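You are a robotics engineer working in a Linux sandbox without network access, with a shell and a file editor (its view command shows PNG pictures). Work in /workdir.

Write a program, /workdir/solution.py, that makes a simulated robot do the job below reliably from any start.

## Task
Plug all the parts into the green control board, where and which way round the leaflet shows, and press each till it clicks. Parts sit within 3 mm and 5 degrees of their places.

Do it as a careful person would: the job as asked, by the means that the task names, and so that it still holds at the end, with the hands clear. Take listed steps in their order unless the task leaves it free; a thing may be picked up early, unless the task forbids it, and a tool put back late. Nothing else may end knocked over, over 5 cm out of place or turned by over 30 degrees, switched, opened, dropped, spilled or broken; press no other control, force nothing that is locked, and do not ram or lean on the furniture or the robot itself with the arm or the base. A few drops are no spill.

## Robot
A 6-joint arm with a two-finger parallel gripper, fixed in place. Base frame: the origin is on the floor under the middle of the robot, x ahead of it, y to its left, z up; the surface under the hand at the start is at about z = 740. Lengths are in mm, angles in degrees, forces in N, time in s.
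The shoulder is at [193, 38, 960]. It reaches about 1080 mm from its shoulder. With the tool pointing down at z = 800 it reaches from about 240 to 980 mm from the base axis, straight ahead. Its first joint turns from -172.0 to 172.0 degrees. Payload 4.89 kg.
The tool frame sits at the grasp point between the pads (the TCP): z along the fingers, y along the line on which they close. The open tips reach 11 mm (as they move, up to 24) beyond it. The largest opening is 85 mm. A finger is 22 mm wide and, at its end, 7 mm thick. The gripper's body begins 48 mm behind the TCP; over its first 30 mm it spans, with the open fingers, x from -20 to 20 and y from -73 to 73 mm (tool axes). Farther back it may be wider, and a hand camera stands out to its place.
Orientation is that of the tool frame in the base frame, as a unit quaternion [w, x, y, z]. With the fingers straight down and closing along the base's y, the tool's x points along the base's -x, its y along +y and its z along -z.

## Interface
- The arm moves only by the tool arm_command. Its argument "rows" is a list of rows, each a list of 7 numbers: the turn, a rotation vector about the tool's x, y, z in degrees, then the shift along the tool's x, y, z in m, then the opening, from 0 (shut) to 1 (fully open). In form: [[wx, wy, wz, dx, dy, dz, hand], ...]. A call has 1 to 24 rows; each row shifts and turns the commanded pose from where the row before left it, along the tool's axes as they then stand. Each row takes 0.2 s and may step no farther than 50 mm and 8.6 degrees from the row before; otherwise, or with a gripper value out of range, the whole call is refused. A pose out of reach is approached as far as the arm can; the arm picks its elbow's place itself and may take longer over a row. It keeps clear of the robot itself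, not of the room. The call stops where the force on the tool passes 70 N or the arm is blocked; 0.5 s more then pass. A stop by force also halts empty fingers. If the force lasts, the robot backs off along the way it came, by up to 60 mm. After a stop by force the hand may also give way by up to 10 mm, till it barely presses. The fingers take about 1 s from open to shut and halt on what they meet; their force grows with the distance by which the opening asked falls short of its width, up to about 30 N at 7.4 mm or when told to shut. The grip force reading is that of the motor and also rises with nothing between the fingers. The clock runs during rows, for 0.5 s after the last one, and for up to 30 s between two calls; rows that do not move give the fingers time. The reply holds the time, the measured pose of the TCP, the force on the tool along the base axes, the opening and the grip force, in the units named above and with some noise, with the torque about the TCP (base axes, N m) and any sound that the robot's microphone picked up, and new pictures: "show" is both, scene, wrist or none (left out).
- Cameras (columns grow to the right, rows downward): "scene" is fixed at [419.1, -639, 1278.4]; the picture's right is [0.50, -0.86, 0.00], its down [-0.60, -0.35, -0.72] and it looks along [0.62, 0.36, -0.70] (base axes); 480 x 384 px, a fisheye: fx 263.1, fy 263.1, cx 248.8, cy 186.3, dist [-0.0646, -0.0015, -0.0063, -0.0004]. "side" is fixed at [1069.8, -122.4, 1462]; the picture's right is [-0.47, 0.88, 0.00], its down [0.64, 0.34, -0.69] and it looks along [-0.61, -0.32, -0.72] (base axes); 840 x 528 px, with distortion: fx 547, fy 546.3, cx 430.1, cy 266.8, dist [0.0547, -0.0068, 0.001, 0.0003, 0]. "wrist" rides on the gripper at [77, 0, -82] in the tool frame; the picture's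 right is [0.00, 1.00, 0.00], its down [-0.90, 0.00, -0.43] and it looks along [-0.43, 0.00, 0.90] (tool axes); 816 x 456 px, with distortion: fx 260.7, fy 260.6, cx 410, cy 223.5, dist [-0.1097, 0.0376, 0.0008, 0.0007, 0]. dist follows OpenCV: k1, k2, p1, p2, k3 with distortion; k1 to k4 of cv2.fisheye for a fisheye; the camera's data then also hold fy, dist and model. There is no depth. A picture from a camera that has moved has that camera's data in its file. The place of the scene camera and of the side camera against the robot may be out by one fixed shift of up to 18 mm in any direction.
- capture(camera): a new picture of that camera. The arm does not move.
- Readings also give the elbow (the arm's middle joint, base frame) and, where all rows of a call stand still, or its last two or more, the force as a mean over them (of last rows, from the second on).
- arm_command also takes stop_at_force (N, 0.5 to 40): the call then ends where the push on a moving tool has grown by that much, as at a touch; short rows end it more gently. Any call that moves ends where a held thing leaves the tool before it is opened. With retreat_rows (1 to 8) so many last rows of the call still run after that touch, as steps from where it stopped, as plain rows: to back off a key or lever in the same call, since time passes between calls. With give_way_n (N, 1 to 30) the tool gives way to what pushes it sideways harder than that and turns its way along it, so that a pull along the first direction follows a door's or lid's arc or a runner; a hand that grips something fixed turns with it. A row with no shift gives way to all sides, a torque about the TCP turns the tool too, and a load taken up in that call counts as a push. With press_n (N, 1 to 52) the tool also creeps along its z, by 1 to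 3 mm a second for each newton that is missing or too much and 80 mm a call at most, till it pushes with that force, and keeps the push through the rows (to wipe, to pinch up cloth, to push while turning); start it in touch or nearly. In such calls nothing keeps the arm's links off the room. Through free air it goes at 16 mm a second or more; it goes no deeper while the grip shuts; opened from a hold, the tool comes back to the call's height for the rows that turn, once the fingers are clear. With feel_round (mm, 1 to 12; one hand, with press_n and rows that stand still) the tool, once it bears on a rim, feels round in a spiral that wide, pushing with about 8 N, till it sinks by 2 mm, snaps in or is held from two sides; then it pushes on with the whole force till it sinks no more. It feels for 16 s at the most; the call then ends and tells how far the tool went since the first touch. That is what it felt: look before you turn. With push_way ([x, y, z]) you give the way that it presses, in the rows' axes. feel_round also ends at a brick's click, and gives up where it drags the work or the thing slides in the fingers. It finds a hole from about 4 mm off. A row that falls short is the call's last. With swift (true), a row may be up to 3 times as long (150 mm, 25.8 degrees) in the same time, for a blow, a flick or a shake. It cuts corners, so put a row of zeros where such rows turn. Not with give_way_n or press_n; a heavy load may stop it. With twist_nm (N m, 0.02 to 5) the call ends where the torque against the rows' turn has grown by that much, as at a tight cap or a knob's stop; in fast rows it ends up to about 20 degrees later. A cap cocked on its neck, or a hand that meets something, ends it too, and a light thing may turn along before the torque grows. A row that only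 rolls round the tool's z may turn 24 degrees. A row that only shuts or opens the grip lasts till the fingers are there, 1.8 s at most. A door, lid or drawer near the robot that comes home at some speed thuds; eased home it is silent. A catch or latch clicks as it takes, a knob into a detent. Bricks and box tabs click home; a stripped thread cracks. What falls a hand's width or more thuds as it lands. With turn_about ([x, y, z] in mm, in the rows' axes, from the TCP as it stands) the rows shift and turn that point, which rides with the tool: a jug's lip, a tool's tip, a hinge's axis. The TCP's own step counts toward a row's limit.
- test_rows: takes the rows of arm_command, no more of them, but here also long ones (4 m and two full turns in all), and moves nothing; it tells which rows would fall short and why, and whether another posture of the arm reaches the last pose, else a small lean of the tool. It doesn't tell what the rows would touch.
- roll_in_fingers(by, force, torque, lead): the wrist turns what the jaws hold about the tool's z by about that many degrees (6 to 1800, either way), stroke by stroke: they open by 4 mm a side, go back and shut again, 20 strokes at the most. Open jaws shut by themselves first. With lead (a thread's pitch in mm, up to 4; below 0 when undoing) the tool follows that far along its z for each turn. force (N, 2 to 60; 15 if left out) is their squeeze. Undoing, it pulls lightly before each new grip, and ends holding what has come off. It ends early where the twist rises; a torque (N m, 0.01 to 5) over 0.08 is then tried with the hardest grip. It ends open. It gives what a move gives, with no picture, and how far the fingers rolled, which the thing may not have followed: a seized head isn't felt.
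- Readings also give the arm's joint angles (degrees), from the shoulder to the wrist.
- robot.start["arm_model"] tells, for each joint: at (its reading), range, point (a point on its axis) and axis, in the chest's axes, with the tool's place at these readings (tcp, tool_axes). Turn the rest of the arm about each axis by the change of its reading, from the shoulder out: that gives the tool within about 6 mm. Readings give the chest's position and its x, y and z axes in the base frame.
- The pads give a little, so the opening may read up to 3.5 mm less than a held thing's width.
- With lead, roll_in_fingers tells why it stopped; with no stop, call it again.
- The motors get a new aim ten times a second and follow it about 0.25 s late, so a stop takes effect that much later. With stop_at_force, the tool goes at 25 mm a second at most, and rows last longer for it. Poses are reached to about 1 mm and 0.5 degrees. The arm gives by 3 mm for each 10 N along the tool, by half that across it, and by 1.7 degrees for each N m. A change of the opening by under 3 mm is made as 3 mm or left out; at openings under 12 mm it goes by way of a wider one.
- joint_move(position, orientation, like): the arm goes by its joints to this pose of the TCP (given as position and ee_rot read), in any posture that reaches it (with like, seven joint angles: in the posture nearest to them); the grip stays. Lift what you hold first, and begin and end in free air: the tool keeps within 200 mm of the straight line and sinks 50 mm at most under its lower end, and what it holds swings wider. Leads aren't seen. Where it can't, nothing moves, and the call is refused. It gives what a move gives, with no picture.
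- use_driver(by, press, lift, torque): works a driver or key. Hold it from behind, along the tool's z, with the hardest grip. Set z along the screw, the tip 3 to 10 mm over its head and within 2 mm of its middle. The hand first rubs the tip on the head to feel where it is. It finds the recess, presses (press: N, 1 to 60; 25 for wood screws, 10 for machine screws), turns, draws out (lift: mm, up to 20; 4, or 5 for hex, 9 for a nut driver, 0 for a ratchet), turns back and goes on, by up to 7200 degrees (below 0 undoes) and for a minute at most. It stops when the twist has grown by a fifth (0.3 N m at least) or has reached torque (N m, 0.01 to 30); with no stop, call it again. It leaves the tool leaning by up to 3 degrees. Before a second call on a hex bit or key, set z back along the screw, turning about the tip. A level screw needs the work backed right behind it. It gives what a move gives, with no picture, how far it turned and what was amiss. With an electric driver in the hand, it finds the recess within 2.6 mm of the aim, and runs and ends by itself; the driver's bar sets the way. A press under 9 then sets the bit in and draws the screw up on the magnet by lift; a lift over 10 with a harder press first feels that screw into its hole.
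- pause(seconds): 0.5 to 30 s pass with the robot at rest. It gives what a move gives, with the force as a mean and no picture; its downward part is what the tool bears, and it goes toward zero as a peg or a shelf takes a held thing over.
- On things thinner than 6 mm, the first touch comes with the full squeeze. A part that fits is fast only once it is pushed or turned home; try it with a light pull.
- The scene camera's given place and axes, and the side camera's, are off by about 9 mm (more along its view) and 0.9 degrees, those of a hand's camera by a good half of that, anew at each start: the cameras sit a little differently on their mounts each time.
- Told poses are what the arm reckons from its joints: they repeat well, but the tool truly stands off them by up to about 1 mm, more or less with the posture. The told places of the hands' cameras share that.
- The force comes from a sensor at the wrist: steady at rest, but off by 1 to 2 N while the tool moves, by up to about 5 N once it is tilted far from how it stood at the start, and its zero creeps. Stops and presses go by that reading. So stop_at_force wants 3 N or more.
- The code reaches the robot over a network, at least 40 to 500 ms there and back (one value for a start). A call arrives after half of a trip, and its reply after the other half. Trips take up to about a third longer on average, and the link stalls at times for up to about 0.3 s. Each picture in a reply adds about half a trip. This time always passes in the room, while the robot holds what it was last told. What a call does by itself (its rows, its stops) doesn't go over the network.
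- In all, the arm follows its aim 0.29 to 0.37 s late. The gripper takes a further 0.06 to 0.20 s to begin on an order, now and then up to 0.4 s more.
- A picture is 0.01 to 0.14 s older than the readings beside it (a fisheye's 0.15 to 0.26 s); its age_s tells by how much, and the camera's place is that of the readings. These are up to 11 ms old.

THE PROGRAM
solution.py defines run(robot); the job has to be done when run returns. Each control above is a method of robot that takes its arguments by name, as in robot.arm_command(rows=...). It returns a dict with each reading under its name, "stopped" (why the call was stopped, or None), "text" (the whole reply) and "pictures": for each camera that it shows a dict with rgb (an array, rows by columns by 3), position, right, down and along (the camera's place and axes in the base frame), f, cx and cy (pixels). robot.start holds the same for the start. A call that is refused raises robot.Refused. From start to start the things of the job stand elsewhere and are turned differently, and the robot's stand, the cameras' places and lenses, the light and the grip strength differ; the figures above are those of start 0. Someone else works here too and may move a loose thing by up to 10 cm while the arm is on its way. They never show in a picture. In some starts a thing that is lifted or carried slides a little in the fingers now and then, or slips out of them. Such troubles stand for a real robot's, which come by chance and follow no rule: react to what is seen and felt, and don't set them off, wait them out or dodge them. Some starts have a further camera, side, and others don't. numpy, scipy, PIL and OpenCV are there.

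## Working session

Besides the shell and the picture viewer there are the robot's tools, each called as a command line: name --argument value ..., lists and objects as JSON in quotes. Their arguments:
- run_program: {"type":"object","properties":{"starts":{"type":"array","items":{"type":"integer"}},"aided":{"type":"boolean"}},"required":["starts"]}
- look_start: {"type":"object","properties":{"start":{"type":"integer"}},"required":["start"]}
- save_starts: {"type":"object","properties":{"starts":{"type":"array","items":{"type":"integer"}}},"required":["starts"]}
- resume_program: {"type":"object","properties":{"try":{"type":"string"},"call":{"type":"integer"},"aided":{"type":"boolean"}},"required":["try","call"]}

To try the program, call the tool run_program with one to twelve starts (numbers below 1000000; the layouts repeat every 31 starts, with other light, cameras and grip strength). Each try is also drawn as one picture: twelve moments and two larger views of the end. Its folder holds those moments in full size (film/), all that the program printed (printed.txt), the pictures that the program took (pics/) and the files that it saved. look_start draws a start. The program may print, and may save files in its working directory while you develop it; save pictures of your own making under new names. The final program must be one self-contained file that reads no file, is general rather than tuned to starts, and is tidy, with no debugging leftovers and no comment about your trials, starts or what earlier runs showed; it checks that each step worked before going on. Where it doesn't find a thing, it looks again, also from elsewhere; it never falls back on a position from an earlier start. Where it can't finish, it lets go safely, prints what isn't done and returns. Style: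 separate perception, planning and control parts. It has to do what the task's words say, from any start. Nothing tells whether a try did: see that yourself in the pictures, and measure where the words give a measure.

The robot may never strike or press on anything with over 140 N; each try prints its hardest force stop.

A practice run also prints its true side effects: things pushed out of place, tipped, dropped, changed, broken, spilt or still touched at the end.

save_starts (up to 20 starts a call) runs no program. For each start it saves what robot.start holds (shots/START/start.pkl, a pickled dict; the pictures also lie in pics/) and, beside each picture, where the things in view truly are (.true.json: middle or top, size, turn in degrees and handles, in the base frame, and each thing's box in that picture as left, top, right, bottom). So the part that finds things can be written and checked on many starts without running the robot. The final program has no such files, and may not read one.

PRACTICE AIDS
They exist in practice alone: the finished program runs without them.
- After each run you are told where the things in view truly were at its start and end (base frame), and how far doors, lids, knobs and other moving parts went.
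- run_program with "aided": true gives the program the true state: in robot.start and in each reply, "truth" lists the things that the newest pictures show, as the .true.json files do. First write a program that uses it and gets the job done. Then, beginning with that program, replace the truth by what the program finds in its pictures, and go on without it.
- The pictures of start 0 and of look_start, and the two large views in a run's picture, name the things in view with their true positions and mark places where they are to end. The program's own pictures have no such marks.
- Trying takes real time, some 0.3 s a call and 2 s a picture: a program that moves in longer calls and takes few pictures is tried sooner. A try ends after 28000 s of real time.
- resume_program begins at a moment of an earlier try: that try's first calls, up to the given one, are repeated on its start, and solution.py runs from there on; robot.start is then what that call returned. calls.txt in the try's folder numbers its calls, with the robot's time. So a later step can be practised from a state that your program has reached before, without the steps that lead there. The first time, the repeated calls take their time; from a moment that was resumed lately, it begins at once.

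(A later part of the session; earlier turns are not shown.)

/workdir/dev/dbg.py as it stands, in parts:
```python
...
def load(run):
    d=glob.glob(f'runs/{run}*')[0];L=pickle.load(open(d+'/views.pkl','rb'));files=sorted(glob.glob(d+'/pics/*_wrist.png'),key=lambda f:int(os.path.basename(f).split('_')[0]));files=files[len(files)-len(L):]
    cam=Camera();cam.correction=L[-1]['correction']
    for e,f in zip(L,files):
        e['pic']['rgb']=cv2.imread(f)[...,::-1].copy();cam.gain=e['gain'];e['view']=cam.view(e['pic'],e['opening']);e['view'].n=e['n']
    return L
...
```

```bash
cd /workdir && sed -n 420,800p src/e_control.py
```

```text
        views = [*views, self.look_at(near, 230, views)]
        if not self.check_board(views[-1]):
            self.refind_board()
        if not self.search(wanted, near, views):
            scene.loose += [Part(kind, at) for at in scene.sockets(kind) + scene.pockets(kind)]
        return views

    def study(self, part, views):
        """Look at a part afresh from several sides, and replace it by what lies there, if any."""
        scene = self.scene
        views.append(self.look_at(part.middle, 145))
        self.check_holder(views[-1])
        for other in scene.near(part, NEIGHBOURHOOD):
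            crowded = 0.75 * (other.kind.shape.radius + part.kind.shape.radius)
            if norm(other.middle - part.middle) < crowded:
                scene.loose.remove(other)
        things, best, fits = scene.things(part), part, []
        for kinds, any_tilt in (([part.kind], False), ([part.kind], True), (scene.unfitted, False)):
            ends = best.pose[:3, 2] * (1, 1, 0) * best.kind.dotted_end
            views.append(self.look_at(best.middle, 145, views, ends))
            any_tilt |= len(kinds) == 1 and not lies_flat(part.kind, part.pose, scene)
            rivals = [fit_part(part.kind, best.pose, views[-3:], scene, things),
                      identify(best.middle, views[-3:], kinds, scene, part, any_tilt)]
            best = polish(likeliest(rivals), scene, things)
            fits.append(best)
            note("study", best.kind.name, best.verdict, "up", best.pose[2, :3], "moved", gap(best.pose, part.pose)[0], dot_agreement(best.kind, best.pose, best.views))
            sure = not best.kind.dotted_end or dot_agreement(best.kind, best.pose, best.views) > 0.5
            if sure and best.verdict.clear or best.verdict.evidence < 50:
                break
        best = max(filter(best.agrees_with, fits),
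                   key=lambda fit: (fit.verdict.convincing, fit.verdict.quality))
        scene.loose.remove(part)
        if best.verdict.convincing:
            scene.loose.append(best)
            self.review(best, views)
        return best if best in scene.loose else None

    def review(self, part, views):
        """Bring a part's neighbours up to date with the views of it."""
        scene = self.scene
        for other in scene.near(part, NEIGHBOURHOOD):
            showing, things = best_views(views, other.middle, 2), scene.things(other)
            if showing and judge(other.kind, other.pose, showing, scene, things).evidence < 50:
                note("gone", other.kind.name, other.middle)
                scene.loose.remove(other)
        for view in views[-2:]:
            self.take_stock(view, views, [], part.middle)

    def confirm(self, part):
        """See, from just over it, that a part still lies there, and exactly where."""
        view, things = self.view(), self.scene.things(part)
        views = [view] if lies_flat(part.kind, part.pose, self.scene) else [view, *part.views]
        at = settle(part.kind, part.pose, views, self.scene, things, (3, 2, 1.5))
        verdict = judge(part.kind, at, [view], self.scene, things)
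        note("confirm", untwist(inverse(part.pose) @ at), verdict)
        if verdict.outline < 0.25 or max(gap(at, part.pose)) > 5:
            raise Trouble("the part isn't where it was seen")
        part.pose = at

    def check_hold(self, view):
        """Update the held part's pose in the hand. How far it has slid since the last check."""
        hold = self.arm.hold
        at, agreement = hold.imprint.locate(view)
        corners = hold.kind.shape.corners
        slid = norm(apply(at, corners) - apply(hold.in_tool, corners), axis=1).max()
        note("in hand", untwist(at @ inverse(hold.in_tool))[1], apply(at, hold.kind.shape.middle) - apply(hold.in_tool, hold.kind.shape.middle), agreement, "down", view.tool[2, :3] * -1)
        if agreement < 0.25:
            hold.imprint = None
            raise Trouble("the part has turned in the fingers")
        if slid > 0.7:
            hold.in_tool = at
        return slid


class Fitter:
    """Carries out the job, part by part."""

    def __init__(self, robot):
        self.scene = Scene()
        self.arm = Arm(robot, self.scene)
        self.scout = Scout(self.arm, self.scene)

    def planner(self, kind, without=None):
        return Planner(self.arm.kinematics, self.scene, kind, without)

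    def do_job(self):
        """Fit all the parts in the leaflet's order, and check them."""
        for _ in range(3):
            try:
                self.scout.survey()
                break
            except Trouble as trouble:
                print(f"While looking round: {trouble}")
        else:
            return
        for _ in range(2):
            for kind in KINDS:
                while self.scene.free_seats(kind) and self.arm.hold is None and self.fit(kind):
                    pass
            try:
                self.scout.inspect()
            except Trouble as trouble:
                print(f"While checking the board: {trouble}")
            if not self.scene.unfitted:
                break

    def fit(self, kind):
        """Bring one more part of this kind into a socket. Whether that worked."""
        before = len(self.scene.seated)
        for _ in range(HANDLINGS):
            try:
                self.handle(kind)
            except Trouble as trouble:
                print(f"{kind.name}: {trouble}")
                self.free_hand()
                if isinstance(trouble, Lost) or self.arm.hold is not None:
                    return False
            if len(self.scene.seated) > before:
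                self.scene.tried.clear()
                return True
        return False

    def handle(self, kind):
        """Pick a part up once, and take it to its socket or to a place for a better grasp."""
        part = None
        for part in self.scout.find(kind):
            seat = self.scene.seat_under(kind, part.pose)
            if seat is not None:
                return self.press_with_fingertips(part, seat)
            planner = self.planner(kind, part)
            plan = planner.plan_pick(part, planner.sockets())
            if plan is not None:
                return self.carry(part, *plan)
        if part is None:
            raise Lost("it wasn't found")
        self.make_room(part)

    def make_room(self, part):
        """For a part that can't be grasped: move one that is in the way, or else drag it free."""
        scene = self.scene
        alone = Planner(self.arm.kinematics, replace(scene, loose=[]), part.kind)
        places = np.array([part.middle, *[socket.pose[:3, 3] for socket in alone.sockets()]])
        distances = {other: norm(places - other.middle, axis=1).min()
                     for other in scene.loose if other is not part}
        if alone.plan_pick(part, alone.sockets()) is not None:
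            for other in sorted(distances, key=distances.get):
                if distances[other] < 130 and self.move_aside(other, part.middle):
                    return
        self.drag(part)

    def move_aside(self, part, point):
        """Take a part to a free place away from a point. Whether there was a way to."""
        part = self.scout.study(part, []) if part in self.scene.loose else None
        if part is None:
            return False
        planner = self.planner(part.kind, part)
        plan = planner.plan_pick(part, planner.rests_at(planner.free_spots(avoid=point)))
        if plan is not None:
            self.carry(part, *plan)
        return plan is not None

    def drag(self, part):
        """Slide a part into the open, under the shut fingertips."""
        arm = self.arm
        plan = self.planner(part.kind, part).plan_drag(part)
        if plan is None:
            raise Trouble("there is no way to grasp it")
        tool, way = plan
        note("drag", part.middle, way, lowest_tip(tool, 0), "lean", angle_between(tool[:3, 2], -UP))
        arm.command = 0.0
        arm.travel(hover_over(tool))
        self.scout.confirm(part)
        if arm.creep(shift(z=-2) @ tool) < 4:
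            start = arm.tool
            arm.press(DRAG_FORCE, path=arm.line(arm.aim, shift(*way) @ arm.aim, 2))
            note("dragged", (arm.tool - start)[:3, 3], arm.reading["force"])
            part.pose = shift(*(arm.tool - start)[:2, 3]) @ part.pose
        arm.move(hover_over(arm.aim), 6)
        self.scout.refind_board()

    def carry(self, part, grasp, tool, station):
        note("plan", part.kind.name, station.role, grasp.widths, grasp.costs, grasp.press_costs, "lean", angle_between(tool[:3, 2], -UP),
             "then", angle_between((station.pose @ grasp.tools[0])[:3, 2], -UP), "tips", lowest_tip(tool, grasp.widths[0]) - self.scene.bench[2, 3])
        self.pick(part, grasp, tool)
        if station.role == "socket":
            self.plug_in(station)
        else:
            self.set_down(station)

    # ---- taking a part ----

    def pick(self, part, grasp, tool):
        arm, scene, width = self.arm, self.scene, grasp.widths[0]
        from_part = inverse(part.pose) @ tool
        arm.command = open_width(width, "source")
        arm.travel(hover_over(tool))
        self.scout.confirm(part)
        tool = part.pose @ from_part
        scene.tried.append(tool)
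        arm.move(hover_over(tool, 24))
        arm.correct(0.5)
        if arm.creep(hover_over(tool, 2)) > 1:
            raise Trouble("the fingers met something on the way down")
        room = lowest_tip(tool, width) - scene.bench[2, 3]
        bench = arm.touch_down(4 + room) if room < 2.5 else None
        note("touch", room, None if bench is None else bench - scene.bench[2, 3])
        if bench is not None:
            if bench - scene.bench[2, 3] > 2.5:
                raise Trouble("the fingers stand on something beside the part")
            tool = shift(z=bench - scene.bench[2, 3]) @ tool
        arm.move(tool)
        arm.correct(0.5)
        arm.set_opening(0)
        note("grip", arm.opening, width, arm.reading["force"], untwist(inverse(tool) @ arm.tool))
        if abs(arm.opening - width) > 2.5:
            raise Trouble(f"the fingers closed to {arm.opening:.1f} mm, not {width:.1f}")
        scene.loose.remove(part)
        hold = arm.hold = Hold(part.kind, grasp)
        hold.in_tool = twist(untwist(inverse(arm.tool) @ tool) * (0, 1, 0, 1, 0, 1)) @ hold.in_tool
        hold.imprint = Imprint(part.kind.shape, hold.in_tool, self.scout.view())
        arm.move(hover_over(tool), 6)

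    # ---- setting it somewhere ----

    def arrive(self, station):
        """Bring the held part over a station. Returns the tool's pose that sets it there."""
        arm, hold, scene = self.arm, self.arm.hold, self.scene
        on_board = inverse(scene.board) @ station.pose
        for attempt in range(3):
            arm.travel(hover_over(station.pose @ inverse(hold.in_tool)))
            view = self.scout.view()
            slid = self.scout.check_hold(view) if hold.imprint else 0.0
            if station.role == "socket":
                before = scene.board
                if not self.scout.check_board(view) and attempt == 0:
                    self.scout.refind_board()
                station = replace(station, pose=scene.board @ on_board)
                slid = max(slid, *gap(before, scene.board))
            elif station.role == "pocket":
                before = scene.holder
                if not self.scout.check_holder(view):
                    raise Trouble("the holder has been moved")
                scene.holder = refine(HOLDER, before, [view], (0.1, 0.1, 1, 2, 2, 0.3),
                                      self.scout.things_in(view))
                note("holder", untwist(inverse(before) @ scene.holder))
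                station = replace(station, pose=scene.holder @ inverse(before) @ station.pose)
            wanted = hover_over(station.pose @ inverse(hold.in_tool))
            if slid > 2.5:
                station = self.planner(hold.kind).plan_put(hold.grasp, [station])
                if station is None:
                    raise Trouble("the part can't be set there as it is now held")
                on_board = inverse(scene.board) @ station.pose
                wanted = hover_over(station.pose @ inverse(hold.in_tool))
            if max(gap(arm.aim, wanted)) < 15:
                return station.pose @ inverse(hold.in_tool)
        raise Trouble("the part or its place keeps moving")

    def enter(self, tool, entry):
        """Lower the held part into a socket or pocket. Whether it has got past the rim."""
        arm = self.arm
        arm.move(shift(z=entry + 16) @ tool, 8)
        if arm.creep(shift(z=entry + 2.5) @ tool) > 1:
            return False
        arm.correct(0.25)
        arm.creep(shift(z=-3) @ tool, 1.5)
        inside = max(3.0, (arm.tool - tool)[2, 3] - 0.9)
        for feel in (0.0, 3.0):
            if (arm.tool - tool)[2, 3] > inside:
                note("enter", (arm.tool - tool)[:3, 3] @ self.scene.board[:3, :3])
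                arm.press(GUIDE_FORCE, feel)
        return (arm.tool - tool)[2, 3] < max(3.5, inside)

    def plug_in(self, station):
        arm, hold = self.arm, self.arm.hold
        on_board = inverse(self.scene.board) @ station.pose
        for attempt in range(3):
            held = hold.in_tool
            tool = self.arrive(replace(station, pose=self.scene.board @ on_board))
            if attempt and max(gap(held, hold.in_tool)) > 0.5:
                raise Trouble("the part gives way in the fingers")
            clicks = arm.clicks
            inside = self.enter(tool, hold.kind.entry)
            if inside and arm.clicks == clicks:
                arm.press_home()
            note("pressed", hold.kind.name, arm.clicks > clicks, "part in seat frame", untwist(inverse(self.scene.board @ shift(*station.seat)) @ arm.tool @ hold.in_tool @ inverse(pose(on_board[:3, :3]))))
            if arm.clicks > clicks:
                self.scene.seated.append((hold.kind, station.seat))
                return self.let_go("socket")
            if inside and arm.resists_pull():
                part = Part(hold.kind, self.scene.board @ on_board)
                self.scene.loose.append(part)
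                self.let_go("socket")
                return self.press_with_fingertips(part, station.seat)
            arm.move(hover_over(arm.aim), 5)
        raise Trouble("the part doesn't go into its socket")

    def set_down(self, station):
        arm, hold = self.arm, self.arm.hold
        tool = self.arrive(station)
        if station.role == "pocket":
            if not self.enter(tool, POCKET_ENTRY):
                raise Trouble("the part doesn't go into the holder")
        else:
            if hold.imprint:
                arm.move(hover_over(tool, 28))
            if not arm.creep(hover_over(tool, 3)):
                arm.creep(hover_over(tool, -4 if hold.imprint else -HOVER), 0.8)
            note("set down", station.role, (arm.tool - tool)[2, 3])
            if hold.imprint and (arm.tool - tool)[2, 3] > 6:
                hold.imprint = None
                self.scene.clutter = np.vstack([self.scene.clutter, station.pose[:3, 3] + 20 * UP])
                raise Trouble("something is in the way where the part was to be set down")
        self.scene.loose.append(Part(hold.kind, arm.tool @ hold.in_tool))
        self.let_go(station.role)

    def let_go(self, role):
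        arm = self.arm
        width, arm.hold = arm.hold.width, None
        arm.set_opening(open_width(width, role))
        arm.move(hover_over(arm.aim, 14), 3)
        arm.move(hover_over(arm.aim, HOVER - 14))

    def press_with_fingertips(self, part, seat):
        """Press home a part that already stands in its socket."""
        arm, scene = self.arm, self.scene
        tool = self.planner(part.kind, part).plan_press(part.pose, seat)
        if tool is None:
            raise Trouble("the fingertips can't reach the part's top")
        arm.command = 0.0
        arm.travel(hover_over(tool))
        self.scout.confirm(part)
        arm.creep(shift(z=-8) @ tool, 2.5)
        clicked = arm.press_home()
        proud = lowest_tip(arm.tool, 0) - scene.board[2, 3] - seat[2] - part.kind.shape.high[2]
        note("fingertips", clicked, proud)
        arm.move(hover_over(tool), 8)
        if not clicked and proud > 1.2:
            raise Trouble("the part doesn't click")
        scene.loose.remove(part)
        scene.seated.append((part.kind, seat))

    def free_hand(self):
        """After some trouble: rise clear, and set down what the hand holds."""
        arm = self.arm
        for _ in range(4):
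            try:
                if arm.hold is None and arm.command == 0 and arm.opening > 2:
                    arm.set_opening(open_width(arm.opening, "source"))
                height = arm.aim[2, 3] - self.scene.bench[2, 3]
                arm.move(hover_over(arm.aim, max(0, 70 - height)), 5)
                if arm.hold is not None:
                    station = self.planner(arm.hold.kind).plan_put_away(arm.hold.grasp)
                    if station is None:
                        raise Trouble("there is nowhere to set the part down")
                    self.set_down(station)
                return
            except Trouble as trouble:
                print(f"While freeing the hand: {trouble}")

    def withdraw(self):
        """Leave the hand empty and open, well over the bench."""
        arm = self.arm
        try:
            if arm.hold is not None:
                arm.creep(shift(z=self.scene.bench[2, 3] - arm.aim[2, 3]) @ arm.aim)
                self.let_go("bench")
            self.scout.look_at(self.scene.board[:3, 3], 300)
        except Trouble as trouble:
            print(f"While withdrawing: {trouble}")


def run(robot):
    fitter = Fitter(robot)
    try:
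        fitter.do_job()
    except Exception as error:  # whatever has happened, the hand must still let go safely
        print(f"The job was broken off: {error!r}")
    fitter.withdraw()
    missing = [kind.name for kind in KINDS for _ in fitter.scene.free_seats(kind)]
    print(f"Not plugged in: {', '.join(missing)}." if missing else "All the parts are plugged in.")
```

```bash
cd /workdir && cat src/d_planning.py
```

```text
# ======================================================================================
# Planning: what the arm can reach, how to grasp and regrasp, and which way to go
# ======================================================================================

HOVER = 36.0             # the hand comes and goes straight over this height
MAX_LEAN = 67.0          # of the tool from the vertical
MAX_SOCKET_LEAN = 57.0   # while it presses a part home
TIP_ROOM = 0.5           # the least room under the fingertips; more at a socket
DRAG = 30.0              # a part that can't be grasped is slid this far
EASY_REACH = 800.0       # from the arm's first axis
REGRASP_COST = 5.0
SLACK = {"source": 3.0, "bench": 3.0, "pocket": 3.0, "socket": 2.0}  # of each open finger


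class Kinematics:
    """The six-joint arm with its elbow up, measured from the robot's own model of it."""

    def __init__(self, start):
        model = start["arm_model"]
        points = np.array(model["point"]) + start["chest position"]
        axes = np.array(model["axis"])
        self.base = points[0]
        self.upper = norm(np.cross(points[3] - points[1], axes[1]))
        self.fore = norm(np.cross(points[4] - points[3], axes[1]))
        self.aside = (points[5] - points[0]) @ axes[1]
        self.wrist = norm(np.cross(points[6] - points[5], axes[6]))
        self.tool = (np.add(model["tcp"], start["chest position"]) - points[5]) @ axes[6]
        self.limits = np.delete(model["range"], 2, 0) + (6, -6)
        self.limits[2, 0], self.limits[4] = 12, (24, 156)  # clear of the singular postures

    def solve(self, tools, leeway=0.0):
        """Joint angles (NaN out of reach) and the centres of balls that cover wrist and forearm."""
        x, z = tools[:, :3, 0], tools[:, :3, 2]
        centre = tools[:, :3, 3] - self.tool * z - self.base
        swing = np.arctan2(centre[:, 1], centre[:, 0]) - np.arcsin(
            np.minimum(self.aside / norm(centre[:, :2], axis=1), 1))
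        ahead = np.c_[np.cos(swing), np.sin(swing), 0 * swing]
        left = np.cross(UP, ahead)
        link = unit(np.cross(z, left))
        pitch = np.arctan2(-link[:, 2], (link * ahead).sum(1))
        end = centre - self.wrist * link - self.aside * left
        reach, height = (end * ahead).sum(1), end[:, 2]
        bend = np.arccos(np.clip((reach ** 2 + height ** 2 - self.upper ** 2 - self.fore ** 2)
                                 / (2 * self.upper * self.fore), -1, 1))
        lift = np.arctan2(reach, height) - np.arctan2(self.fore * np.sin(bend),
                                                      self.upper + self.fore * np.cos(bend))
        joints = np.degrees(np.c_[swing, lift, bend, lift + bend - pitch,
                                  np.arccos(np.clip((z * left).sum(1), -1, 1)),
                                  np.arctan2((x * np.cross(link, z)).sum(1), -(x * link).sum(1))])
        beyond = (joints < self.limits[:, 0] - leeway) | (joints > self.limits[:, 1] + leeway)
        outward = np.minimum(reach + 80, norm(tools[:, :2, 3] - self.base[:2], axis=1))
        joints[beyond.any(1) | (outward < 280 - 5 * leeway)] = np.nan
        elbow = self.upper * (np.sin(lift)[:, None] * ahead + np.cos(lift)[:, None] * UP)
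        balls = [centre + 55 * z, centre, centre - 25 * z, centre - 50 * link,
                 centre - (self.wrist + 35) * link, end + 70 * left, end - 15 * left,
                 0.8 * end + 0.2 * elbow, 0.6 * end + 0.4 * elbow]
        return joints, np.stack(balls, 1) + self.base

    @staticmethod
    def strain(joints):
        """A cost: high where the arm is nearly straight, or close to a joint's end or to itself."""
        swing, _, bend, first, second, roll = joints.T
        excess = [-swing - 98, first - 228, second + 12 * np.abs(np.sin(np.radians(roll))) - 152]
        return (14 / bend) ** 2 + (roll / 175) ** 12 + (np.maximum(excess, 0) ** 2).sum(0) / 5

    def forward(self, joints):
        swing, lift, bend, first, second, roll = joints.T
        return (shift(*self.base) @ turn("z", swing) @ turn("y", lift) @ shift(z=self.upper)
                @ turn("y", bend) @ shift(0, self.aside, self.fore) @ turn("y", -first)
                @ shift(self.wrist) @ turn("x", 90 - second) @ turn("y", 180) @ turn("z", roll)
                @ shift(z=self.tool))


class Relief:
    """The height of the obstacles over each spot of the bench."""

    def __init__(self, frame, cell, reach, solids=(), points=np.zeros((0, 3))):
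        self.to_grid = np.diag([1 / cell, 1 / cell, 1, 1]) @ shift(reach, reach) @ inverse(frame)
        self.cell = cell
        heights = np.zeros((int(2 * reach / cell),) * 2, np.float32)
        x, y, z = np.clip(apply(self.to_grid, points), 0, len(heights) - 1).T
        heights[np.int32(y + 0.5), np.int32(x + 0.5)] = z
        for corners in sorted((apply(self.to_grid, solid.corners) for solid in solids),
                              key=lambda corners: corners[:, 2].max()):
            outline = cv2.convexHull(np.int32(corners[:, :2] * 16))
            cv2.fillConvexPoly(heights, outline, float(corners[:, 2].max()), shift=4)
        self.grown = {0: heights}

    def clearances(self, tools, points, margin):
        """For each tool pose, the heights of its points over all that is within margin of them."""
        if margin not in self.grown:
            size = 2 * int(round(margin / self.cell)) + 1
            self.grown[margin] = cv2.dilate(
                self.grown[0], cv2.getStructuringElement(cv2.MORPH_ELLIPSE, (size, size)))
        heights = self.grown[margin]
        placed = spread(np.float32(self.to_grid @ tools), np.float32(points))
        cells = np.clip(placed[..., :2] + 0.5, 0, len(heights) - 1).astype(np.int32)
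        return placed[..., 2] - heights[cells[..., 1], cells[..., 0]]

    def clearance(self, tools, points, margin):
        return self.clearances(tools, points, margin).min(1)

    def arm_is_clear(self, balls):
        return self.clearance(np.eye(4)[None], balls, 52) > 66


@cache
def finger_points(opening, slack):
    """Points on both fingers' lower ends, at this opening and with slack more on each side."""
    points = [Shape(finger(width)[:2], spacing=3.5).edge_samples[0]
              for width in (opening, min(opening + 2 * slack, FULL_OPENING))]
    points = np.vstack([points[0][points[0][:, 1] < opening / 2 + 1], finger(opening)[0].corners,
                        points[1][points[1][:, 1] > opening / 2 + slack + 1]])
    return np.vstack([points, points * (1, -1, 1)])


@cache
def body_points(opening):
    """Points on the rest of the hand."""
    links = finger(opening)[2:]
    solids = [*links, *[link.moved(turn("z", 180)) for link in links], *PALM, CAMERA_BODY]
    body = Shape(solids, spacing=13)
    return np.vstack([body.corners, body.edge_samples[0]])


def open_width(width, role):
    """How far the fingers open round a part. To less than 14 mm they don't go directly."""
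    return max(width + 2 * SLACK[role], 14.0)


def hover_over(tool, height=HOVER):
    """The tool drawn back upward, in the plane of its pads."""
    closing = tool[:3, 1]
    return shift(*height * unit(UP - closing[2] * closing)) @ tool


# ---- grasps ----

@dataclass
class Grasps:
    """Ways to hold one kind of part."""

    tools: np.ndarray        # tool poses in the part's frame
    widths: np.ndarray
    costs: np.ndarray        # high for small patches of contact, far from the part's middle
    press_costs: np.ndarray  # high where pressing the part home would turn it in the fingers

    def __getitem__(self, chosen):
        return Grasps(*[values[chosen] for values in vars(self).values()])


class Faces:
    """What two pads that close along one of a part's axes can touch of it."""

    STEP = 0.7

    def __init__(self, kind, axis):
        self.kind, self.closing = kind, np.eye(3)[axis]
        shape = kind.shape
        ranges = [np.arange(low + 0.3, high, self.STEP) for low, high in zip(shape.low, shape.high)]
        ranges[axis] = [0.0]
        points = np.array(list(product(*ranges)))
        depths = []
        for side in (1, -1):
            source = shape.middle + 4000 * side * self.closing
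            distances = shape.cast(source, unit(points - source))[0]
            depths.append(source @ self.closing * side - distances)
        solid = np.isfinite(depths).all(0)
        self.points, self.depths = points[solid], np.array(depths)[:, solid]

    def hold(self, tip, approach):
        """Width, middle along the closing axis, cost and press cost of pads that end at tip."""
        offsets = self.points - tip
        covered = ((np.abs(offsets @ np.cross(self.closing, approach)) < PAD_WIDTH / 2 - 0.7)
                   & (offsets @ approach < -0.7) & (offsets @ approach > -PAD_LENGTH))
        if not covered.any():
            return None
        depths = self.depths[:, covered]
        outer = depths.max(1)
        patches = [self.points[covered][touching] for touching in depths > outer[:, None] - 0.45]
        low = np.max([patch.min(0) for patch in patches], 0) - 1.6
        high = np.min([patch.max(0) for patch in patches], 0) + 1.6
        patch = min((patch[((patch > low) & (patch < high)).all(1)] for patch in patches), key=len)
        beside = self.depths[:, offsets @ approach < 1].max(1)
        if len(patch) * self.STEP ** 2 < 8 or (beside - outer).max() > 1.7:
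            return None
        centre, size = patch.mean(0), np.sqrt(patch.var(0).sum())
        lever = np.cross(centre - self.kind.mass_centre, self.closing)
        bite = ((tip - patch) @ approach).max()
        cost = (3.2 / size) ** 2 + (norm(lever) / 9) ** 2 + (3.2 / bite) ** 4
        if cost > 5:
            return None
        press_cost = (np.cross(centre, self.closing)[2] / size) ** 2 + 0.5 * cost
        if (self.depths.max(1) - outer).max() > 1:  # not where it is widest: a last resort
            cost += 3 * REGRASP_COST
        return outer.sum(), (outer[0] - outer[1]) / 2, cost, press_cost


def tip_places(kind, approach, across):
    """Where the pads may end: on a grid round the part's middle, or just over what it rests on."""
    centre = kind.mass_centre
    tips = [centre + depth * approach + aside * across
            for aside, depth in product((-9, -4.5, 0, 4.5, 9), np.arange(-6.4, 10, 1.3))]
    for rest, _ in kind.steady_rests:
        up = rest[2, :3]
        along = np.cross(up, np.cross(approach, across))
        if norm(along) > 0.999 and angle_between(approach, -up) < MAX_LEAN:
            height = TIP_ROOM + 0.1 + PAD_WIDTH / 2 * abs(across @ up) - apply(rest, centre)[2]
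            tips += [centre + height * up + step * along for step in np.arange(-18, 18.1, 0.9)]
    return tips


@cache
def grasps_of(kind):
    found = []
    for axis in (0, 2) if kind.symmetry > 2 else (0, 1, 2):
        faces = Faces(kind, axis)
        closing = faces.closing
        for pitch in np.arange(0, 360, 5.0):
            approach = Rotation.from_rotvec(np.radians(pitch) * closing).apply(np.roll(closing, 1))
            across = np.cross(closing, approach)
            for tip in tip_places(kind, approach, across):
                tip = tip - (tip @ closing) * closing
                held = faces.hold(tip, approach)
                if held is None:
                    continue
                width, offset, cost, press_cost = held
                cost += ((tip - kind.mass_centre) @ across / 12) ** 2
                tool = pose(np.c_[across, closing, approach],
                            tip + offset * closing - fingertip(width) * approach)
                found += [(side, width, cost, press_cost) for side in (tool, tool @ turn("z", 180))]
    return Grasps(*map(np.array, zip(*found)))


@dataclass(eq=False)
class Station:
    """A pose at which a part lies, or at which it may be put."""

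    pose: np.ndarray
    role: str                # "source", "bench", "pocket" or "socket"
    cost: float = 0.0
    seat: tuple = None       # of a socket


class Planner:
    """Plans the handling of one part, in one state of the scene."""

    def __init__(self, kinematics, scene, kind, without=None):
        self.kinematics, self.scene, self.kind = kinematics, scene, kind
        solids = scene.obstacles(without)
        self.fine = Relief(scene.bench, 0.5, WORK_RADIUS + 40, solids)
        self.coarse = Relief(scene.bench, 4.0, 900, solids)
        self.clutter = Relief(scene.bench, 1.0, WORK_RADIUS + 40, points=scene.clutter)

    def costs(self, tools, widths, role, thorough=True):
        """What it costs to stand at each of these tool poses; inf where the arm can't."""
        costs = np.full(len(tools), np.inf)
        lean = angle_between(tools[:, :3, 2], -UP)
        tips = (tools[:, 2, 3] + fingertip(widths) * tools[:, 2, 2]
                - np.abs(tools[:, 2, 0]) * PAD_WIDTH / 2 - self.scene.bench[2, 3])
        upright = lean < (MAX_SOCKET_LEAN if role == "socket" else MAX_LEAN)
        index = np.flatnonzero(upright & (tips > TIP_ROOM))
        joints, balls = self.kinematics.solve(tools[index])
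        above, _ = self.kinematics.solve(shift(z=HOVER + 10) @ tools[index])
        fits = np.isfinite(joints + above).all(1) & self.coarse.arm_is_clear(balls)
        fits &= self.coarse.clearance(tools[index], CAMERA_BODY.corners, 4) > 6
        index, joints = index[fits], joints[fits]
        camera_low = np.maximum(-tools[index, 2, 0], 0)
        costs[index] = (lean[index] / 50) ** 2 + 3 * camera_low ** 4 + Kinematics.strain(joints)
        openings = np.ceil(widths[index] * 2) / 2
        for opening in np.unique(openings) if thorough else ():
            chosen = index[openings == opening]
            slack = (open_width(opening, role) - opening) / 2 if role else 0.0
            fingers = finger_points(opening, slack)
            body = self.coarse.clearance(tools[chosen], body_points(opening + 2 * slack), 8)
            tight = self.fine.clearance(tools[chosen], fingers, 0.5)
            roomy = self.fine.clearance(tools[chosen], fingers, 3)
            tangled = self.clutter.clearances(tools[chosen], fingers, 2) < 0
            room = TIP_ROOM + (0.6 if role == "socket" else -0.15)
            costs[chosen] += np.where((body > 5) & (tight > room), 0, np.inf)
            costs[chosen] += (1.5 * (roomy < room) + 0.7 / np.maximum(tight, 1)
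                              + 4 / np.maximum(body, 5) + 2 * np.sqrt(tangled.sum(1)))
        return costs

    def options(self, station, grasps, thorough=True):
        """For each grasp, its least cost at the station and the part's pose for that."""
        poses = np.array([station.pose @ twin for twin in self.kind.twins])
        costs = np.array([self.costs(at @ grasps.tools, grasps.widths, station.role, thorough)
                          for at in poses])
        if station.role == "socket":
            costs += grasps.press_costs
        return costs.min(0), poses[costs.argmin(0)]

    def first_leg(self, first_grasps, first_costs, goals):
        """The cheapest way to begin toward a goal, with regrasps on the way where it takes them.

        Returns the index of the first grasp and the station to go to, or None.
        """
        arrive = np.array([self.options(goal, first_grasps)[0] + goal.cost for goal in goals])
        total = first_costs + arrive
        if total.min() < first_costs.min() + REGRASP_COST + 3:
            chosen, grasp = np.unravel_index(total.argmin(), total.shape)
            return grasp, goals[chosen]
        grasps, stations = grasps_of(self.kind), goals + self.stops()
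        is_goal = np.arange(len(stations)) < len(goals)
        extra = np.array([station.cost for station in stations])
        arrive, onward = (np.array([self.options(s, held, s in goals)[0] for s in stations])
                          for held in (first_grasps, grasps))
        checked = is_goal.copy()
        while True:
            remaining, following = np.where(is_goal, extra, np.inf), np.full(len(stations), -1)
            for _ in range(3):
                holding = onward + remaining[:, None]
                leaving = onward + grasps.costs + holding.min(0)
                better = ~is_goal & (leaving.min(1) + REGRASP_COST + extra < remaining)
                following[better] = holding.argmin(0)[leaving.argmin(1)][better]
                remaining[better] = (leaving.min(1) + REGRASP_COST + extra)[better]
            total = first_costs + arrive + remaining[:, None]
            chosen, grasp = np.unravel_index(total.argmin(), total.shape)
            if not np.isfinite(total[chosen, grasp]):
                return None
            chain = [chosen]
            while following[chain[-1]] >= 0:
                chain.append(following[chain[-1]])
            if checked[chain].all():
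                return grasp, stations[chosen]
            for index in np.array(chain)[~checked[chain]]:
                arrive[index] = self.options(stations[index], first_grasps)[0]
                onward[index] = self.options(stations[index], grasps)[0]
                checked[index] = True

    def plan_pick(self, part, goals):
        """A grasp (one of Grasps), the tool's pose for it and where to take the part; or None."""
        grasps = grasps_of(self.kind)
        costs, poses = self.options(Station(part.pose, "source"), grasps)
        for tried in self.scene.tried:
            steps = inverse(tried) @ poses @ grasps.tools
            alike = np.maximum(np.abs(steps[:, 1, 1]) + steps[:, 2, 2] - 1, 0) ** 8
            costs += 1.5 * alike * (norm(steps[:, :3, 3], axis=1) < 25)
        usable = np.flatnonzero(np.isfinite(costs))
        if not goals or not len(usable):
            return None
        leg = self.first_leg(grasps[usable], (costs + grasps.costs)[usable], goals)
        if leg is None:
            return None
        best = usable[leg[0]]
        grasp = grasps[[best]]
        return grasp, poses[best] @ grasp.tools[0], self.plan_put(grasp, [leg[1]])

    def plan_put(self, grasp, stations):
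        """The best of the stations for a part that is held so, turned to suit the hand; or None."""
        best, least = None, np.inf
        for station in stations:
            (cost,), (at,) = self.options(station, grasp)
            if cost + station.cost < least:
                best, least = replace(station, pose=at), cost + station.cost
        return best

    def plan_put_away(self, grasp):
        """A place on the bench for a part that is held so; if need be, one where it tips over."""
        spots, in_tool = self.free_spots(), inverse(grasp.tools[0])
        lowest = max(*apply(in_tool, self.kind.shape.corners)[:, 2], fingertip(grasp.widths[0]) + 1)
        hanging = turn("y", 180) @ shift(z=-lowest) @ in_tool
        upright = [Station(spot @ turn("z", yaw) @ hanging, "bench", 20)
                   for spot, yaw in product(spots, range(0, 360, 45))]
        return self.plan_put(grasp, self.rests_at(spots) + upright)

    def fingertips_over(self, top):
        """Tool poses, upright and leaning, that put the shut fingertips 2 mm over a point."""
        leans = [turn(axis, degrees) for axis in "xy" for degrees in range(-40, 41, 10)]
        tools = np.array([self.scene.board @ turn("z", yaw) @ turn("y", 180) @ lean
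                          for yaw in range(0, 360, 45) for lean in leans])
        pad = finger(0.0)[0].corners
        tips = spread(tools, np.vstack([pad, pad * (1, -1, 1)]))
        lowest = tips[..., 2:] < tips[..., 2:].min(1, keepdims=True) + 1
        tools[:, :3, 3] += top + 2 * UP - (tips * lowest).sum(1) / lowest.sum(1)
        return tools

    def plan_press(self, at, seat):
        """The pose from which the shut fingertips press home a part in its socket, or None."""
        tools = self.fingertips_over(apply(at, self.kind.shape.high[2] * UP))
        stroke = at[2, 3] - apply(self.scene.board, seat)[2] + 4
        costs = self.costs(shift(z=-stroke) @ tools, np.zeros(len(tools)), None)
        return tools[costs.argmin()] if np.isfinite(costs.min()) else None

    def ways_out(self, part):
        """The shifts by which a part can be slid, each with how crowded and remote it then is."""
        def astray(point):
            return norm((self.scene.bench_points - point)[:, :2], axis=1).min()

        scene, outline = self.scene, apply(part.pose, self.kind.shape.edge_samples[0])
        shadow = outline * (1, 1, 0) + scene.bench[2, 3] * UP
        sunk = min(self.fine.clearance(np.eye(4)[None], outline, 0)[0], 0)
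        on_board = any(map(scene.is_over_board, outline))  # which may then be dragged along
        for way in turn("z", np.arange(0, 360, 15))[:, :3, 0] * DRAG:
            path = np.array([shift(*way * share) for share in (0.25, 0.5, 0.75, 1)])
            if (self.fine.clearance(path, outline, 0).min() > sunk - 1.5
                    and astray(part.middle + way) <= max(astray(part.middle), 12)
                    and not (on_board and norm(scene.board[:3, 3] + way - scene.home) > DRAG + 5)):
                crowding = sum((self.coarse.clearances(path[-1:], shadow, margin) < -0.5).mean()
                               for margin in (4, 12, 24, 40))
                distance = norm((part.middle + way - self.kinematics.base)[:2])
                yield way, crowding + max(distance - EASY_REACH, 0) / DRAG

    def plan_drag(self, part):
        """The pose in which the shut fingertips drag a part by its top, and the shift; or None."""
        outline = apply(part.pose, self.kind.shape.edge_samples[0])
        centred = self.fingertips_over(outline[outline[:, 2] > outline[:, 2].max() - 1.5].mean(0))
        best, least = None, np.inf
        for (way, awkwardness), ahead in product(self.ways_out(part), (0, 5)):
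            tools = shift(*ahead * unit(way)) @ centred
            costs = [self.costs(shift(*way * share - 3 * UP) @ tools, np.zeros(len(tools)), None)
                     for share in (0, 0.5, 1)]
            costs = np.max(costs, 0) + 5 * awkwardness + ahead
            if costs.min() < least:
                best, least = (tools[costs.argmin()], way), costs.min()
        return best

    def sockets(self):
        return [Station(self.scene.board @ shift(*seat), "socket", 3.0 * rank, seat)
                for rank, seat in enumerate(self.scene.free_seats(self.kind))]

    def free_spots(self, count=3, avoid=None):
        """Frames on the bench with room all round, well within the arm's reach."""
        points = self.scene.bench_points
        frames = np.array([shift(*point) for point in points])
        room = sum((relief.clearance(frames, np.zeros((1, 3)), margin) > -0.5) * 1.0
                   for relief, margin in ((self.coarse, 48), (self.coarse, 64), (self.coarse, 88),
                                          (self.clutter, 25), (self.clutter, 35)))
        worth = room - (norm(points[:, :2] - self.kinematics.base[:2], axis=1) / 200 - 3.2) ** 2
        worth[self.coarse.clearance(frames, np.zeros((1, 3)), 32) < -0.5] = -np.inf
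        if avoid is not None:
            worth[norm(points - avoid, axis=1) < 130] = -np.inf
        spots = []
        while len(spots) < count and np.isfinite(worth.max()):
            spots.append(frames[worth.argmax()])
            worth[norm(points - points[worth.argmax()], axis=1) < 110] = -np.inf
        return spots

    def rests_at(self, spots):
        """The steady ways to set the part down at these spots."""
        kind = self.kind
        return [Station(spot @ turn("z", yaw) @ rest, "bench", 25 / tipping + 0.3 * rank)
                for (rank, spot), (rest, tipping) in product(enumerate(spots), kind.steady_rests)
                for yaw in range(0, 360 // kind.symmetry if abs(rest[2, 2]) > 0.99 else 360, 30)]

    def stops(self):
        """Where the part can be put down for a new grasp: on the bench, or in the holder."""
        foot = self.kind.shape.corners * (1, 1, 0)
        return self.rests_at(self.free_spots(2)) + [
            Station(at, "pocket", 2.0) for at in self.scene.pockets(self.kind)
            if self.fine.clearance(at[None], foot, 3)[0] > -12]


# ---- viewpoints and routes ----

class Navigator:
    """Finds poses and ways in free air, for the hand at one opening with what it carries."""

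    def __init__(self, kinematics, scene, opening, load=np.zeros((0, 3))):
        self.kinematics = kinematics
        unknown = LEAFLET_TOP + 10 if scene.leaflet is None else 24
        blanket = box(3000, 3000, 0, unknown, "table").moved(scene.bench)
        self.relief = Relief(scene.bench, 4.0, 900, scene.obstacles() + [blanket])
        opening = float(np.ceil(opening))
        self.points = np.vstack([finger_points(opening, 0.0)[::3], body_points(opening), load])

    def survey(self, tools, leeway=0.0):
        """For each tool pose: the joint angles, and the hand's clearance (-inf out of reach)."""
        joints, balls = self.kinematics.solve(tools, leeway)
        possible = np.isfinite(joints).all(1) & self.relief.arm_is_clear(balls)
        clearance = np.full(len(tools), -np.inf)
        clearance[possible] = self.relief.clearance(tools[possible], self.points, 8)
        return joints, clearance

    def viewpoint(self, target, distance, current, earlier=(), axis=(0, 0, 0)):
        """A tool pose nearby from which the camera sees the target, and not as the earlier views.

        Given a level axis, it rather looks from one of its ends.
        """
        tilt, azimuth, roll = np.array([(0, 0, roll) for roll in range(0, 360, 15)] + list(
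            product((12, 24, 36, 48, 60), range(0, 360, 30), range(0, 360, 20)))).T
        aims = shift(*target) @ turn("z", azimuth) @ turn("y", tilt) @ turn("z", roll - azimuth)
        scales = (1.0, 1.2, 1.5, 2.0)
        cameras = np.vstack([aims @ shift(z=distance * scale) @ turn("x", 180 - 15)
                             for scale in scales])
        tools = cameras @ inverse(CAMERA)
        joints, clearance = self.survey(tools)
        here = self.kinematics.solve(current[None], 10)[0]
        costs = (np.tile((tilt / 30) ** 2, len(scales)) + np.repeat(scales, len(tilt)) * 6
                 + np.nan_to_num(np.abs(joints - here).max(1)) / 120
                 + 2 * Kinematics.strain(joints))
        costs -= 8 * np.abs(unit(cameras[:, :3, 3] - target) @ axis)
        for view in earlier:
            sights = angle_between(cameras[:, :3, 3] - target, view.origin - target)
            sides = angle_between(cameras[:, :3, 0], view.pose[:3, 0])
            costs += 3 * np.exp(-(sights / 30) ** 2) + 1.5 * np.exp(-(sides / 50) ** 2)
        costs[clearance < 15] = np.inf
        return tools[costs.argmin()] if np.isfinite(costs.min()) else None

    def risen(self, tool):
        """The tool raised straight up until it is free to go sideways, or as far as it gets.

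        From the very edge of the arm's reach it is first brought back within it.
        """
        inward = unit((self.kinematics.base - tool[:3, 3]) * (1, 1, 0))
        for step in (0, 10, -10, 25, -25, 50, -50, 100):
            tools = np.array([shift(*step * inward + height * UP) @ tool
                              for height in range(0, 330, 5)])
            joints, clearance = self.survey(tools, 4)
            reachable = np.logical_and.accumulate(np.isfinite(joints).all(1))
            if reachable[0]:
                return tools[np.where(reachable, np.minimum(clearance, 6), -np.inf).argmax()]
        return tool

    def route(self, start, goal):
        """Closely spaced tool poses from over the start to over the goal, or None."""
        ends = np.array([self.risen(start), self.risen(goal)])
        joints, clearance = self.survey(ends, 5)
        if not np.isfinite(joints).all():
            return None
        shares = np.linspace(0, 1, 121)[:, None]
        bump = np.sin(np.pi * shares) ** 0.7
        wanted = min(5, clearance.min() - 1) + min(12, gap(*ends)[0] / 15) * bump[:, 0] ** 2
        postures = joints[0] + shares * (joints[1] - joints[0])
        line = (1 - shares) * ends[0, :3, 3] + shares * ends[1, :3, 3]
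        for lift, straight in product((0, 15, 35, 70, 120, 200, 300), (True, False)):
            if straight:
                tools = self.kinematics.forward(postures)
                tools[:, :3, 3] = line + lift * bump * UP
            else:
                tools = self.kinematics.forward(postures - lift / 12 * bump * (0, 1, 0, 1, 0, 0))
            angles, clearance = self.survey(tools, 5)
            if (clearance > wanted).all() and np.abs(np.diff(angles, axis=0)).max() < 8:
                return tools
        return None
```

```bash
cd /workdir && cat mk.sh build.sh; ls dev | tr '\n' ' '; echo; cat dev/m_all.py 2>/dev/null; cat dev/final.py; cat dev/sub.py; grep -l "no free way" runs/*/printed.txt
```

```text
#!/bin/sh
cd /workdir; ./build.sh; cat dev/lib.py dev/spy.py dev/$1.py > solution.py; python3 -c "import ast;ast.parse(open('solution.py').read())"
#!/bin/sh
cd /workdir; cat src/0_head.py src/[a-z]_*.py > ${1:-dev/lib.py}
ba.py ba0.pkl base.py cases0.pkl cases1.pkl core0.py dbg.py e1.py extra_014_start0.pkl extra_014_start3.pkl extra_014_start5.pkl final.py final_030.py fit1.py fit2.py fit3.py fit4.py fit5.py fit6.py fit7.py headers.pkl leaflets.pkl lib.py lib_old.py lib_prev.py m_all.py m_deaf.py m_drag.py m_drop.py m_probe.py m_survey.py mem.sh poses0.pkl pr.sh probe.npz show1.py show2.py show3.py show4.py spy.py src_030 src_backup_1 stats.py sub.py t1.py t10.py t11.py t12.py t13.py t14.py t15.py t16.py t17.py t18.py t19.py t2.py t20.py t21.py t22.py t23.py t24.py t25.py t26.py t27.py t28.py t29.py t3.py t30.py t31.py t32.py t33.py t34.py t35.py t36.py t37.py t38.py t4.py t40.py t41.py t42.py t43.py t44.py t45.py t46.py t47.py t48.py t5.py t50.py t51.py t52.py t53.py t6.py t7.py t8.py t9.py tcol.py tplan.py tr.sh tr2.sh v1.py v2.py v3.py v4.py v5.py v6.py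 v7.py xp.py 
_fit = Fitter.fit
def fit(self, kind):
    print('==', kind.name, 'call', self.arm.robot.n, 't', self.arm.reading['time_s'], 'loose', len(self.scene.loose), 'cpu', round(time.process_time() - T0))
    if not _fit(self, kind): raise SystemExit
    return True
Fitter.fit = fit
_run = run
def run(robot):
    try: _run(Spy(robot))
    except SystemExit: print('GAVE UP')
    finally:
        print(' ' * 3000)
        dump(); print('DONE', len(LOG[-1]['seated']))
"""Build solution.py from the sources, without the development notes; then lint it."""
import ast,subprocess,sys,re,builtins,collections
out=sys.argv[1] if len(sys.argv)>1 else '/workdir/solution.py'
subprocess.run(['/workdir/build.sh'],check=True)
src=open('/workdir/dev/lib.py').read();lines=src.split('\n');drop=set()
for n in ast.walk(ast.parse(src)):
    if isinstance(n,ast.Expr) and isinstance(n.value,ast.Call) and getattr(n.value.func,'id','')=='note':
        drop|=set(range(n.lineno-1,n.end_lineno))
text='\n'.join(l for i,l in enumerate(lines) if i not in drop)
tree=ast.parse(text);open(out,'w').write(text)
print('lines',text.count('\n'),'over 100:',sum(len(l)>100 for l in text.split('\n')),'over 110:',sum(len(l)>110 for l in text.split('\n')))
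loads=collections.Counter([n.id for n in ast.walk(tree) if isinstance(n,ast.Name) and isinstance(n.ctx,ast.Load)]+[n.attr for n in ast.walk(tree) if isinstance(n,ast.Attribute) and isinstance(n.ctx,ast.Load)])
defined=set(dir(builtins))
for n in ast.walk(tree):
    if isinstance(n,(ast.FunctionDef,ast.ClassDef)):
        defined.add(n.name)
        if not loads[n.name] and not n.name.startswith('__'): print('unused def',n.name)
    if isinstance(n,ast.alias):
        defined.add(n.asname or n.name)
        if not loads[n.asname or n.name]: print('unused import',n.name)
    if isinstance(n,ast.Attribute) and isinstance(n.ctx,ast.Store) and not loads[n.attr]: print('unused attr',n.attr)
for n in tree.body:
    if isinstance(n,ast.Assign):
        for m in ast.walk(n.targets[0]):
            if isinstance(m,ast.Name):
                defined.add(m.id)
                if not loads[m.id]: print('unused const',m.id)
def funcs(body):
    for n in body:
        if isinstance(n,ast.FunctionDef): yield n
        if isinstance(n,ast.ClassDef): yield from funcs(n.body)
for f in funcs(tree.body):
    st={m.id for m in ast.walk(f) if isinstance(m,ast.Name) and isinstance(m.ctx,ast.Store)}|{a.arg for m in ast.walk(f) if isinstance(m,ast.arguments) for a in m.args+[x for x in (m.vararg,m.kwarg) if x]}|{m.name for m in ast.walk(f) if isinstance(m,ast.ExceptHandler) and m.name}
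    ld={m.id for m in ast.walk(f) if isinstance(m,ast.Name) and isinstance(m.ctx,ast.Load)}
    for v in st-ld-{'_','self'}: print('unused local',f.name,v)
    for v in ld-st-defined: print('UNDEFINED',f.name,v)
def sub(path, old, new):
    path='/workdir/src/'+{'a':'a_geometry','b':'b_models','c':'c_perception','d':'d_planning','e':'e_control'}[path]+'.py'
    s=open(path).read(); assert s.count(old)==1,(path,old,s.count(old)); open(path,'w').write(s.replace(old,new))
runs/023_start8/printed.txt
runs/032_start95/printed.txt
```

```bash
cd /workdir && python3 - <<'E'
import json,glob,os
for f in sorted(glob.glob('runs/032_start95/pics/*_wrist.json')):
    d=json.load(open(f))
    n=int(os.path.basename(f)[:3])
    if n>330: print(n, [round(x) for x in d['position']], [round(x,2) for x in d['along']], d.get('time_s'))
E
cat runs/032_start95/pics/606_wrist.json
```

```text
343 [493, 437, 889] [0.09, 0.42, -0.9] None
346 [558, 490, 878] [-0.59, -0.14, -0.8] None
348 [461, 403, 887] [0.25, 0.34, -0.91] None
360 [462, 402, 852] [0.25, 0.34, -0.91] None
365 [655, 177, 970] [0.0, -0.26, -0.97] None
367 [630, 227, 912] [0.06, -0.25, -0.97] None
369 [556, 269, 884] [0.71, -0.22, -0.67] None
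372 [613, 244, 933] [0.26, -0.24, -0.93] None
380 [607, 250, 895] [0.3, -0.29, -0.91] None
383 [543, 251, 836] [0.63, 0.65, -0.43] None
399 [537, 491, 884] [0.42, 0.06, -0.91] None
402 [536, 491, 885] [0.42, 0.06, -0.91] None
405 [537, 492, 885] [0.42, 0.06, -0.91] None
408 [536, 492, 885] [0.42, 0.06, -0.91] None
411 [536, 491, 885] [0.42, 0.06, -0.91] None
414 [536, 491, 885] [0.42, 0.06, -0.91] None
417 [536, 491, 885] [0.42, 0.05, -0.91] None
420 [536, 492, 885] [0.42, 0.05, -0.91] None
423 [536, 491, 885] [0.42, 0.06, -0.91] None
426 [536, 492, 885] [0.42, 0.06, -0.91] None
429 [536, 491, 885] [0.42, 0.06, -0.91] None
433 [536, 492, 885] [0.42, 0.06, -0.91] None
436 [383, 391, 895] [0.25, 0.06, -0.97] None
438 [425, 316, 868] [-0.26, 0.71, -0.65] None
440 [439, 351, 900] [-0.29, 0.21, -0.93] None
449 [438, 350, 864] [-0.28, 0.21, -0.94] None
452 [624, 226, 917] [-0.25, 0.24, -0.94] None
468 [430, 358, 895] [-0.23, 0.13, -0.97] None
470 [484, 266, 847] [-0.32, 0.82, -0.48] None
473 [376, 451, 847] [0.54, -0.69, -0.48] None
475 [369, 310, 889] [0.34, 0.27, -0.9] None
482 [370, 311, 853] [0.33, 0.27, -0.91] None
486 [485, 250, 907] [0.3, 0.31, -0.9] None
499 [538, 180, 891] [0.42, 0.13, -0.9] None
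501 [619, 151, 882] [-0.34, 0.45, -0.83] None
503 [544, 61, 825] [0.17, 0.87, -0.47] None
511 [540, 62, 789] [0.18, 0.86, -0.48] None
514 [659, 218, 934] [-0.23, -0.25, -0.94] None
529 [585, 37, 894] [0.26, 0.0, -0.97] None
531 [636, 7, 881] [-0.33, 0.45, -0.83] None
533 [510, 49, 884] [0.42, -0.07, -0.9] None
544 [510, 50, 848] [0.43, -0.07, -0.9] None
547 [554, 288, 909] [0.32, -0.3, -0.9] None
560 [626, 285, 958] [0.13, -0.22, -0.97] None
562 [626, 285, 939] [0.13, -0.22, -0.97] None
564 [573, 376, 904] [0.51, -0.36, -0.78] None
566 [679, 192, 904] [-0.11, 0.67, -0.73] None
569 [563, 507, 887] [-0.25, 0.07, -0.97] None
571 [520, 433, 859] [0.26, 0.71, -0.65] None
573 [499, 556, 882] [0.34, -0.27, -0.9] None
581 [500, 556, 847] [0.33, -0.27, -0.91] None
586 [610, 194, 970] [0.13, 0.23, -0.97] None
588 [603, 258, 905] [0.13, 0.22, -0.97] None
590 [529, 216, 878] [0.69, 0.14, -0.71] None
593 [603, 258, 910] [0.13, -0.23, -0.97] None
595 [529, 215, 883] [0.71, 0.3, -0.64] None
599 [602, 258, 911] [0.22, -0.13, -0.97] None
601 [518, 257, 883] [0.7, 0.2, -0.69] None
604 [602, 257, 911] [0.0, 0.26, -0.97] None
606 [529, 215, 883] [0.7, 0.31, -0.64] None
609 [602, 257, 911] [0.22, -0.13, -0.97] None
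611 [518, 257, 884] [0.7, 0.2, -0.69] None
614 [603, 257, 910] [0.0, 0.26, -0.97] None
616 [529, 215, 883] [0.7, 0.31, -0.64] None
619 [603, 257, 911] [0.22, -0.13, -0.97] None
622 [517, 256, 883] [0.7, 0.2, -0.68] None
626 [602, 256, 909] [-0.0, 0.26, -0.96] None
628 [528, 214, 881] [0.71, 0.31, -0.64] None
631 [602, 256, 910] [0.22, -0.13, -0.97] None
633 [516, 256, 883] [0.7, 0.2, -0.68] None
636 [601, 256, 910] [-0.0, 0.26, -0.96] None
638 [528, 213, 881] [0.71, 0.31, -0.63] None
641 [602, 257, 910] [0.22, -0.13, -0.97] None
643 [517, 255, 883] [0.7, 0.21, -0.68] None
646 [625, 284, 959] [-0.07, 0.25, -0.97] None
648 [625, 284, 939] [-0.07, 0.25, -0.97] None
650 [625, 178, 903] [0.22, 0.68, -0.7] None
652 [572, 375, 904] [0.53, -0.43, -0.73] None
655 [625, 283, 1058] [0.25, 0.07, -0.97] None
{"position": [528.8, 214.7, 883.2], "right": [-0.2302, 0.9519, 0.2019], "down": [0.6724, 0.0056, 0.7402], "along": [0.7036, 0.3062, -0.6413], "f": 260.7, "cx": 410.0, "cy": 223.5, "fy": 260.6, "dist": [-0.1097, 0.0376, 0.0008, 0.0007, 0], "model": "radial", "age_s": 0.022}
```

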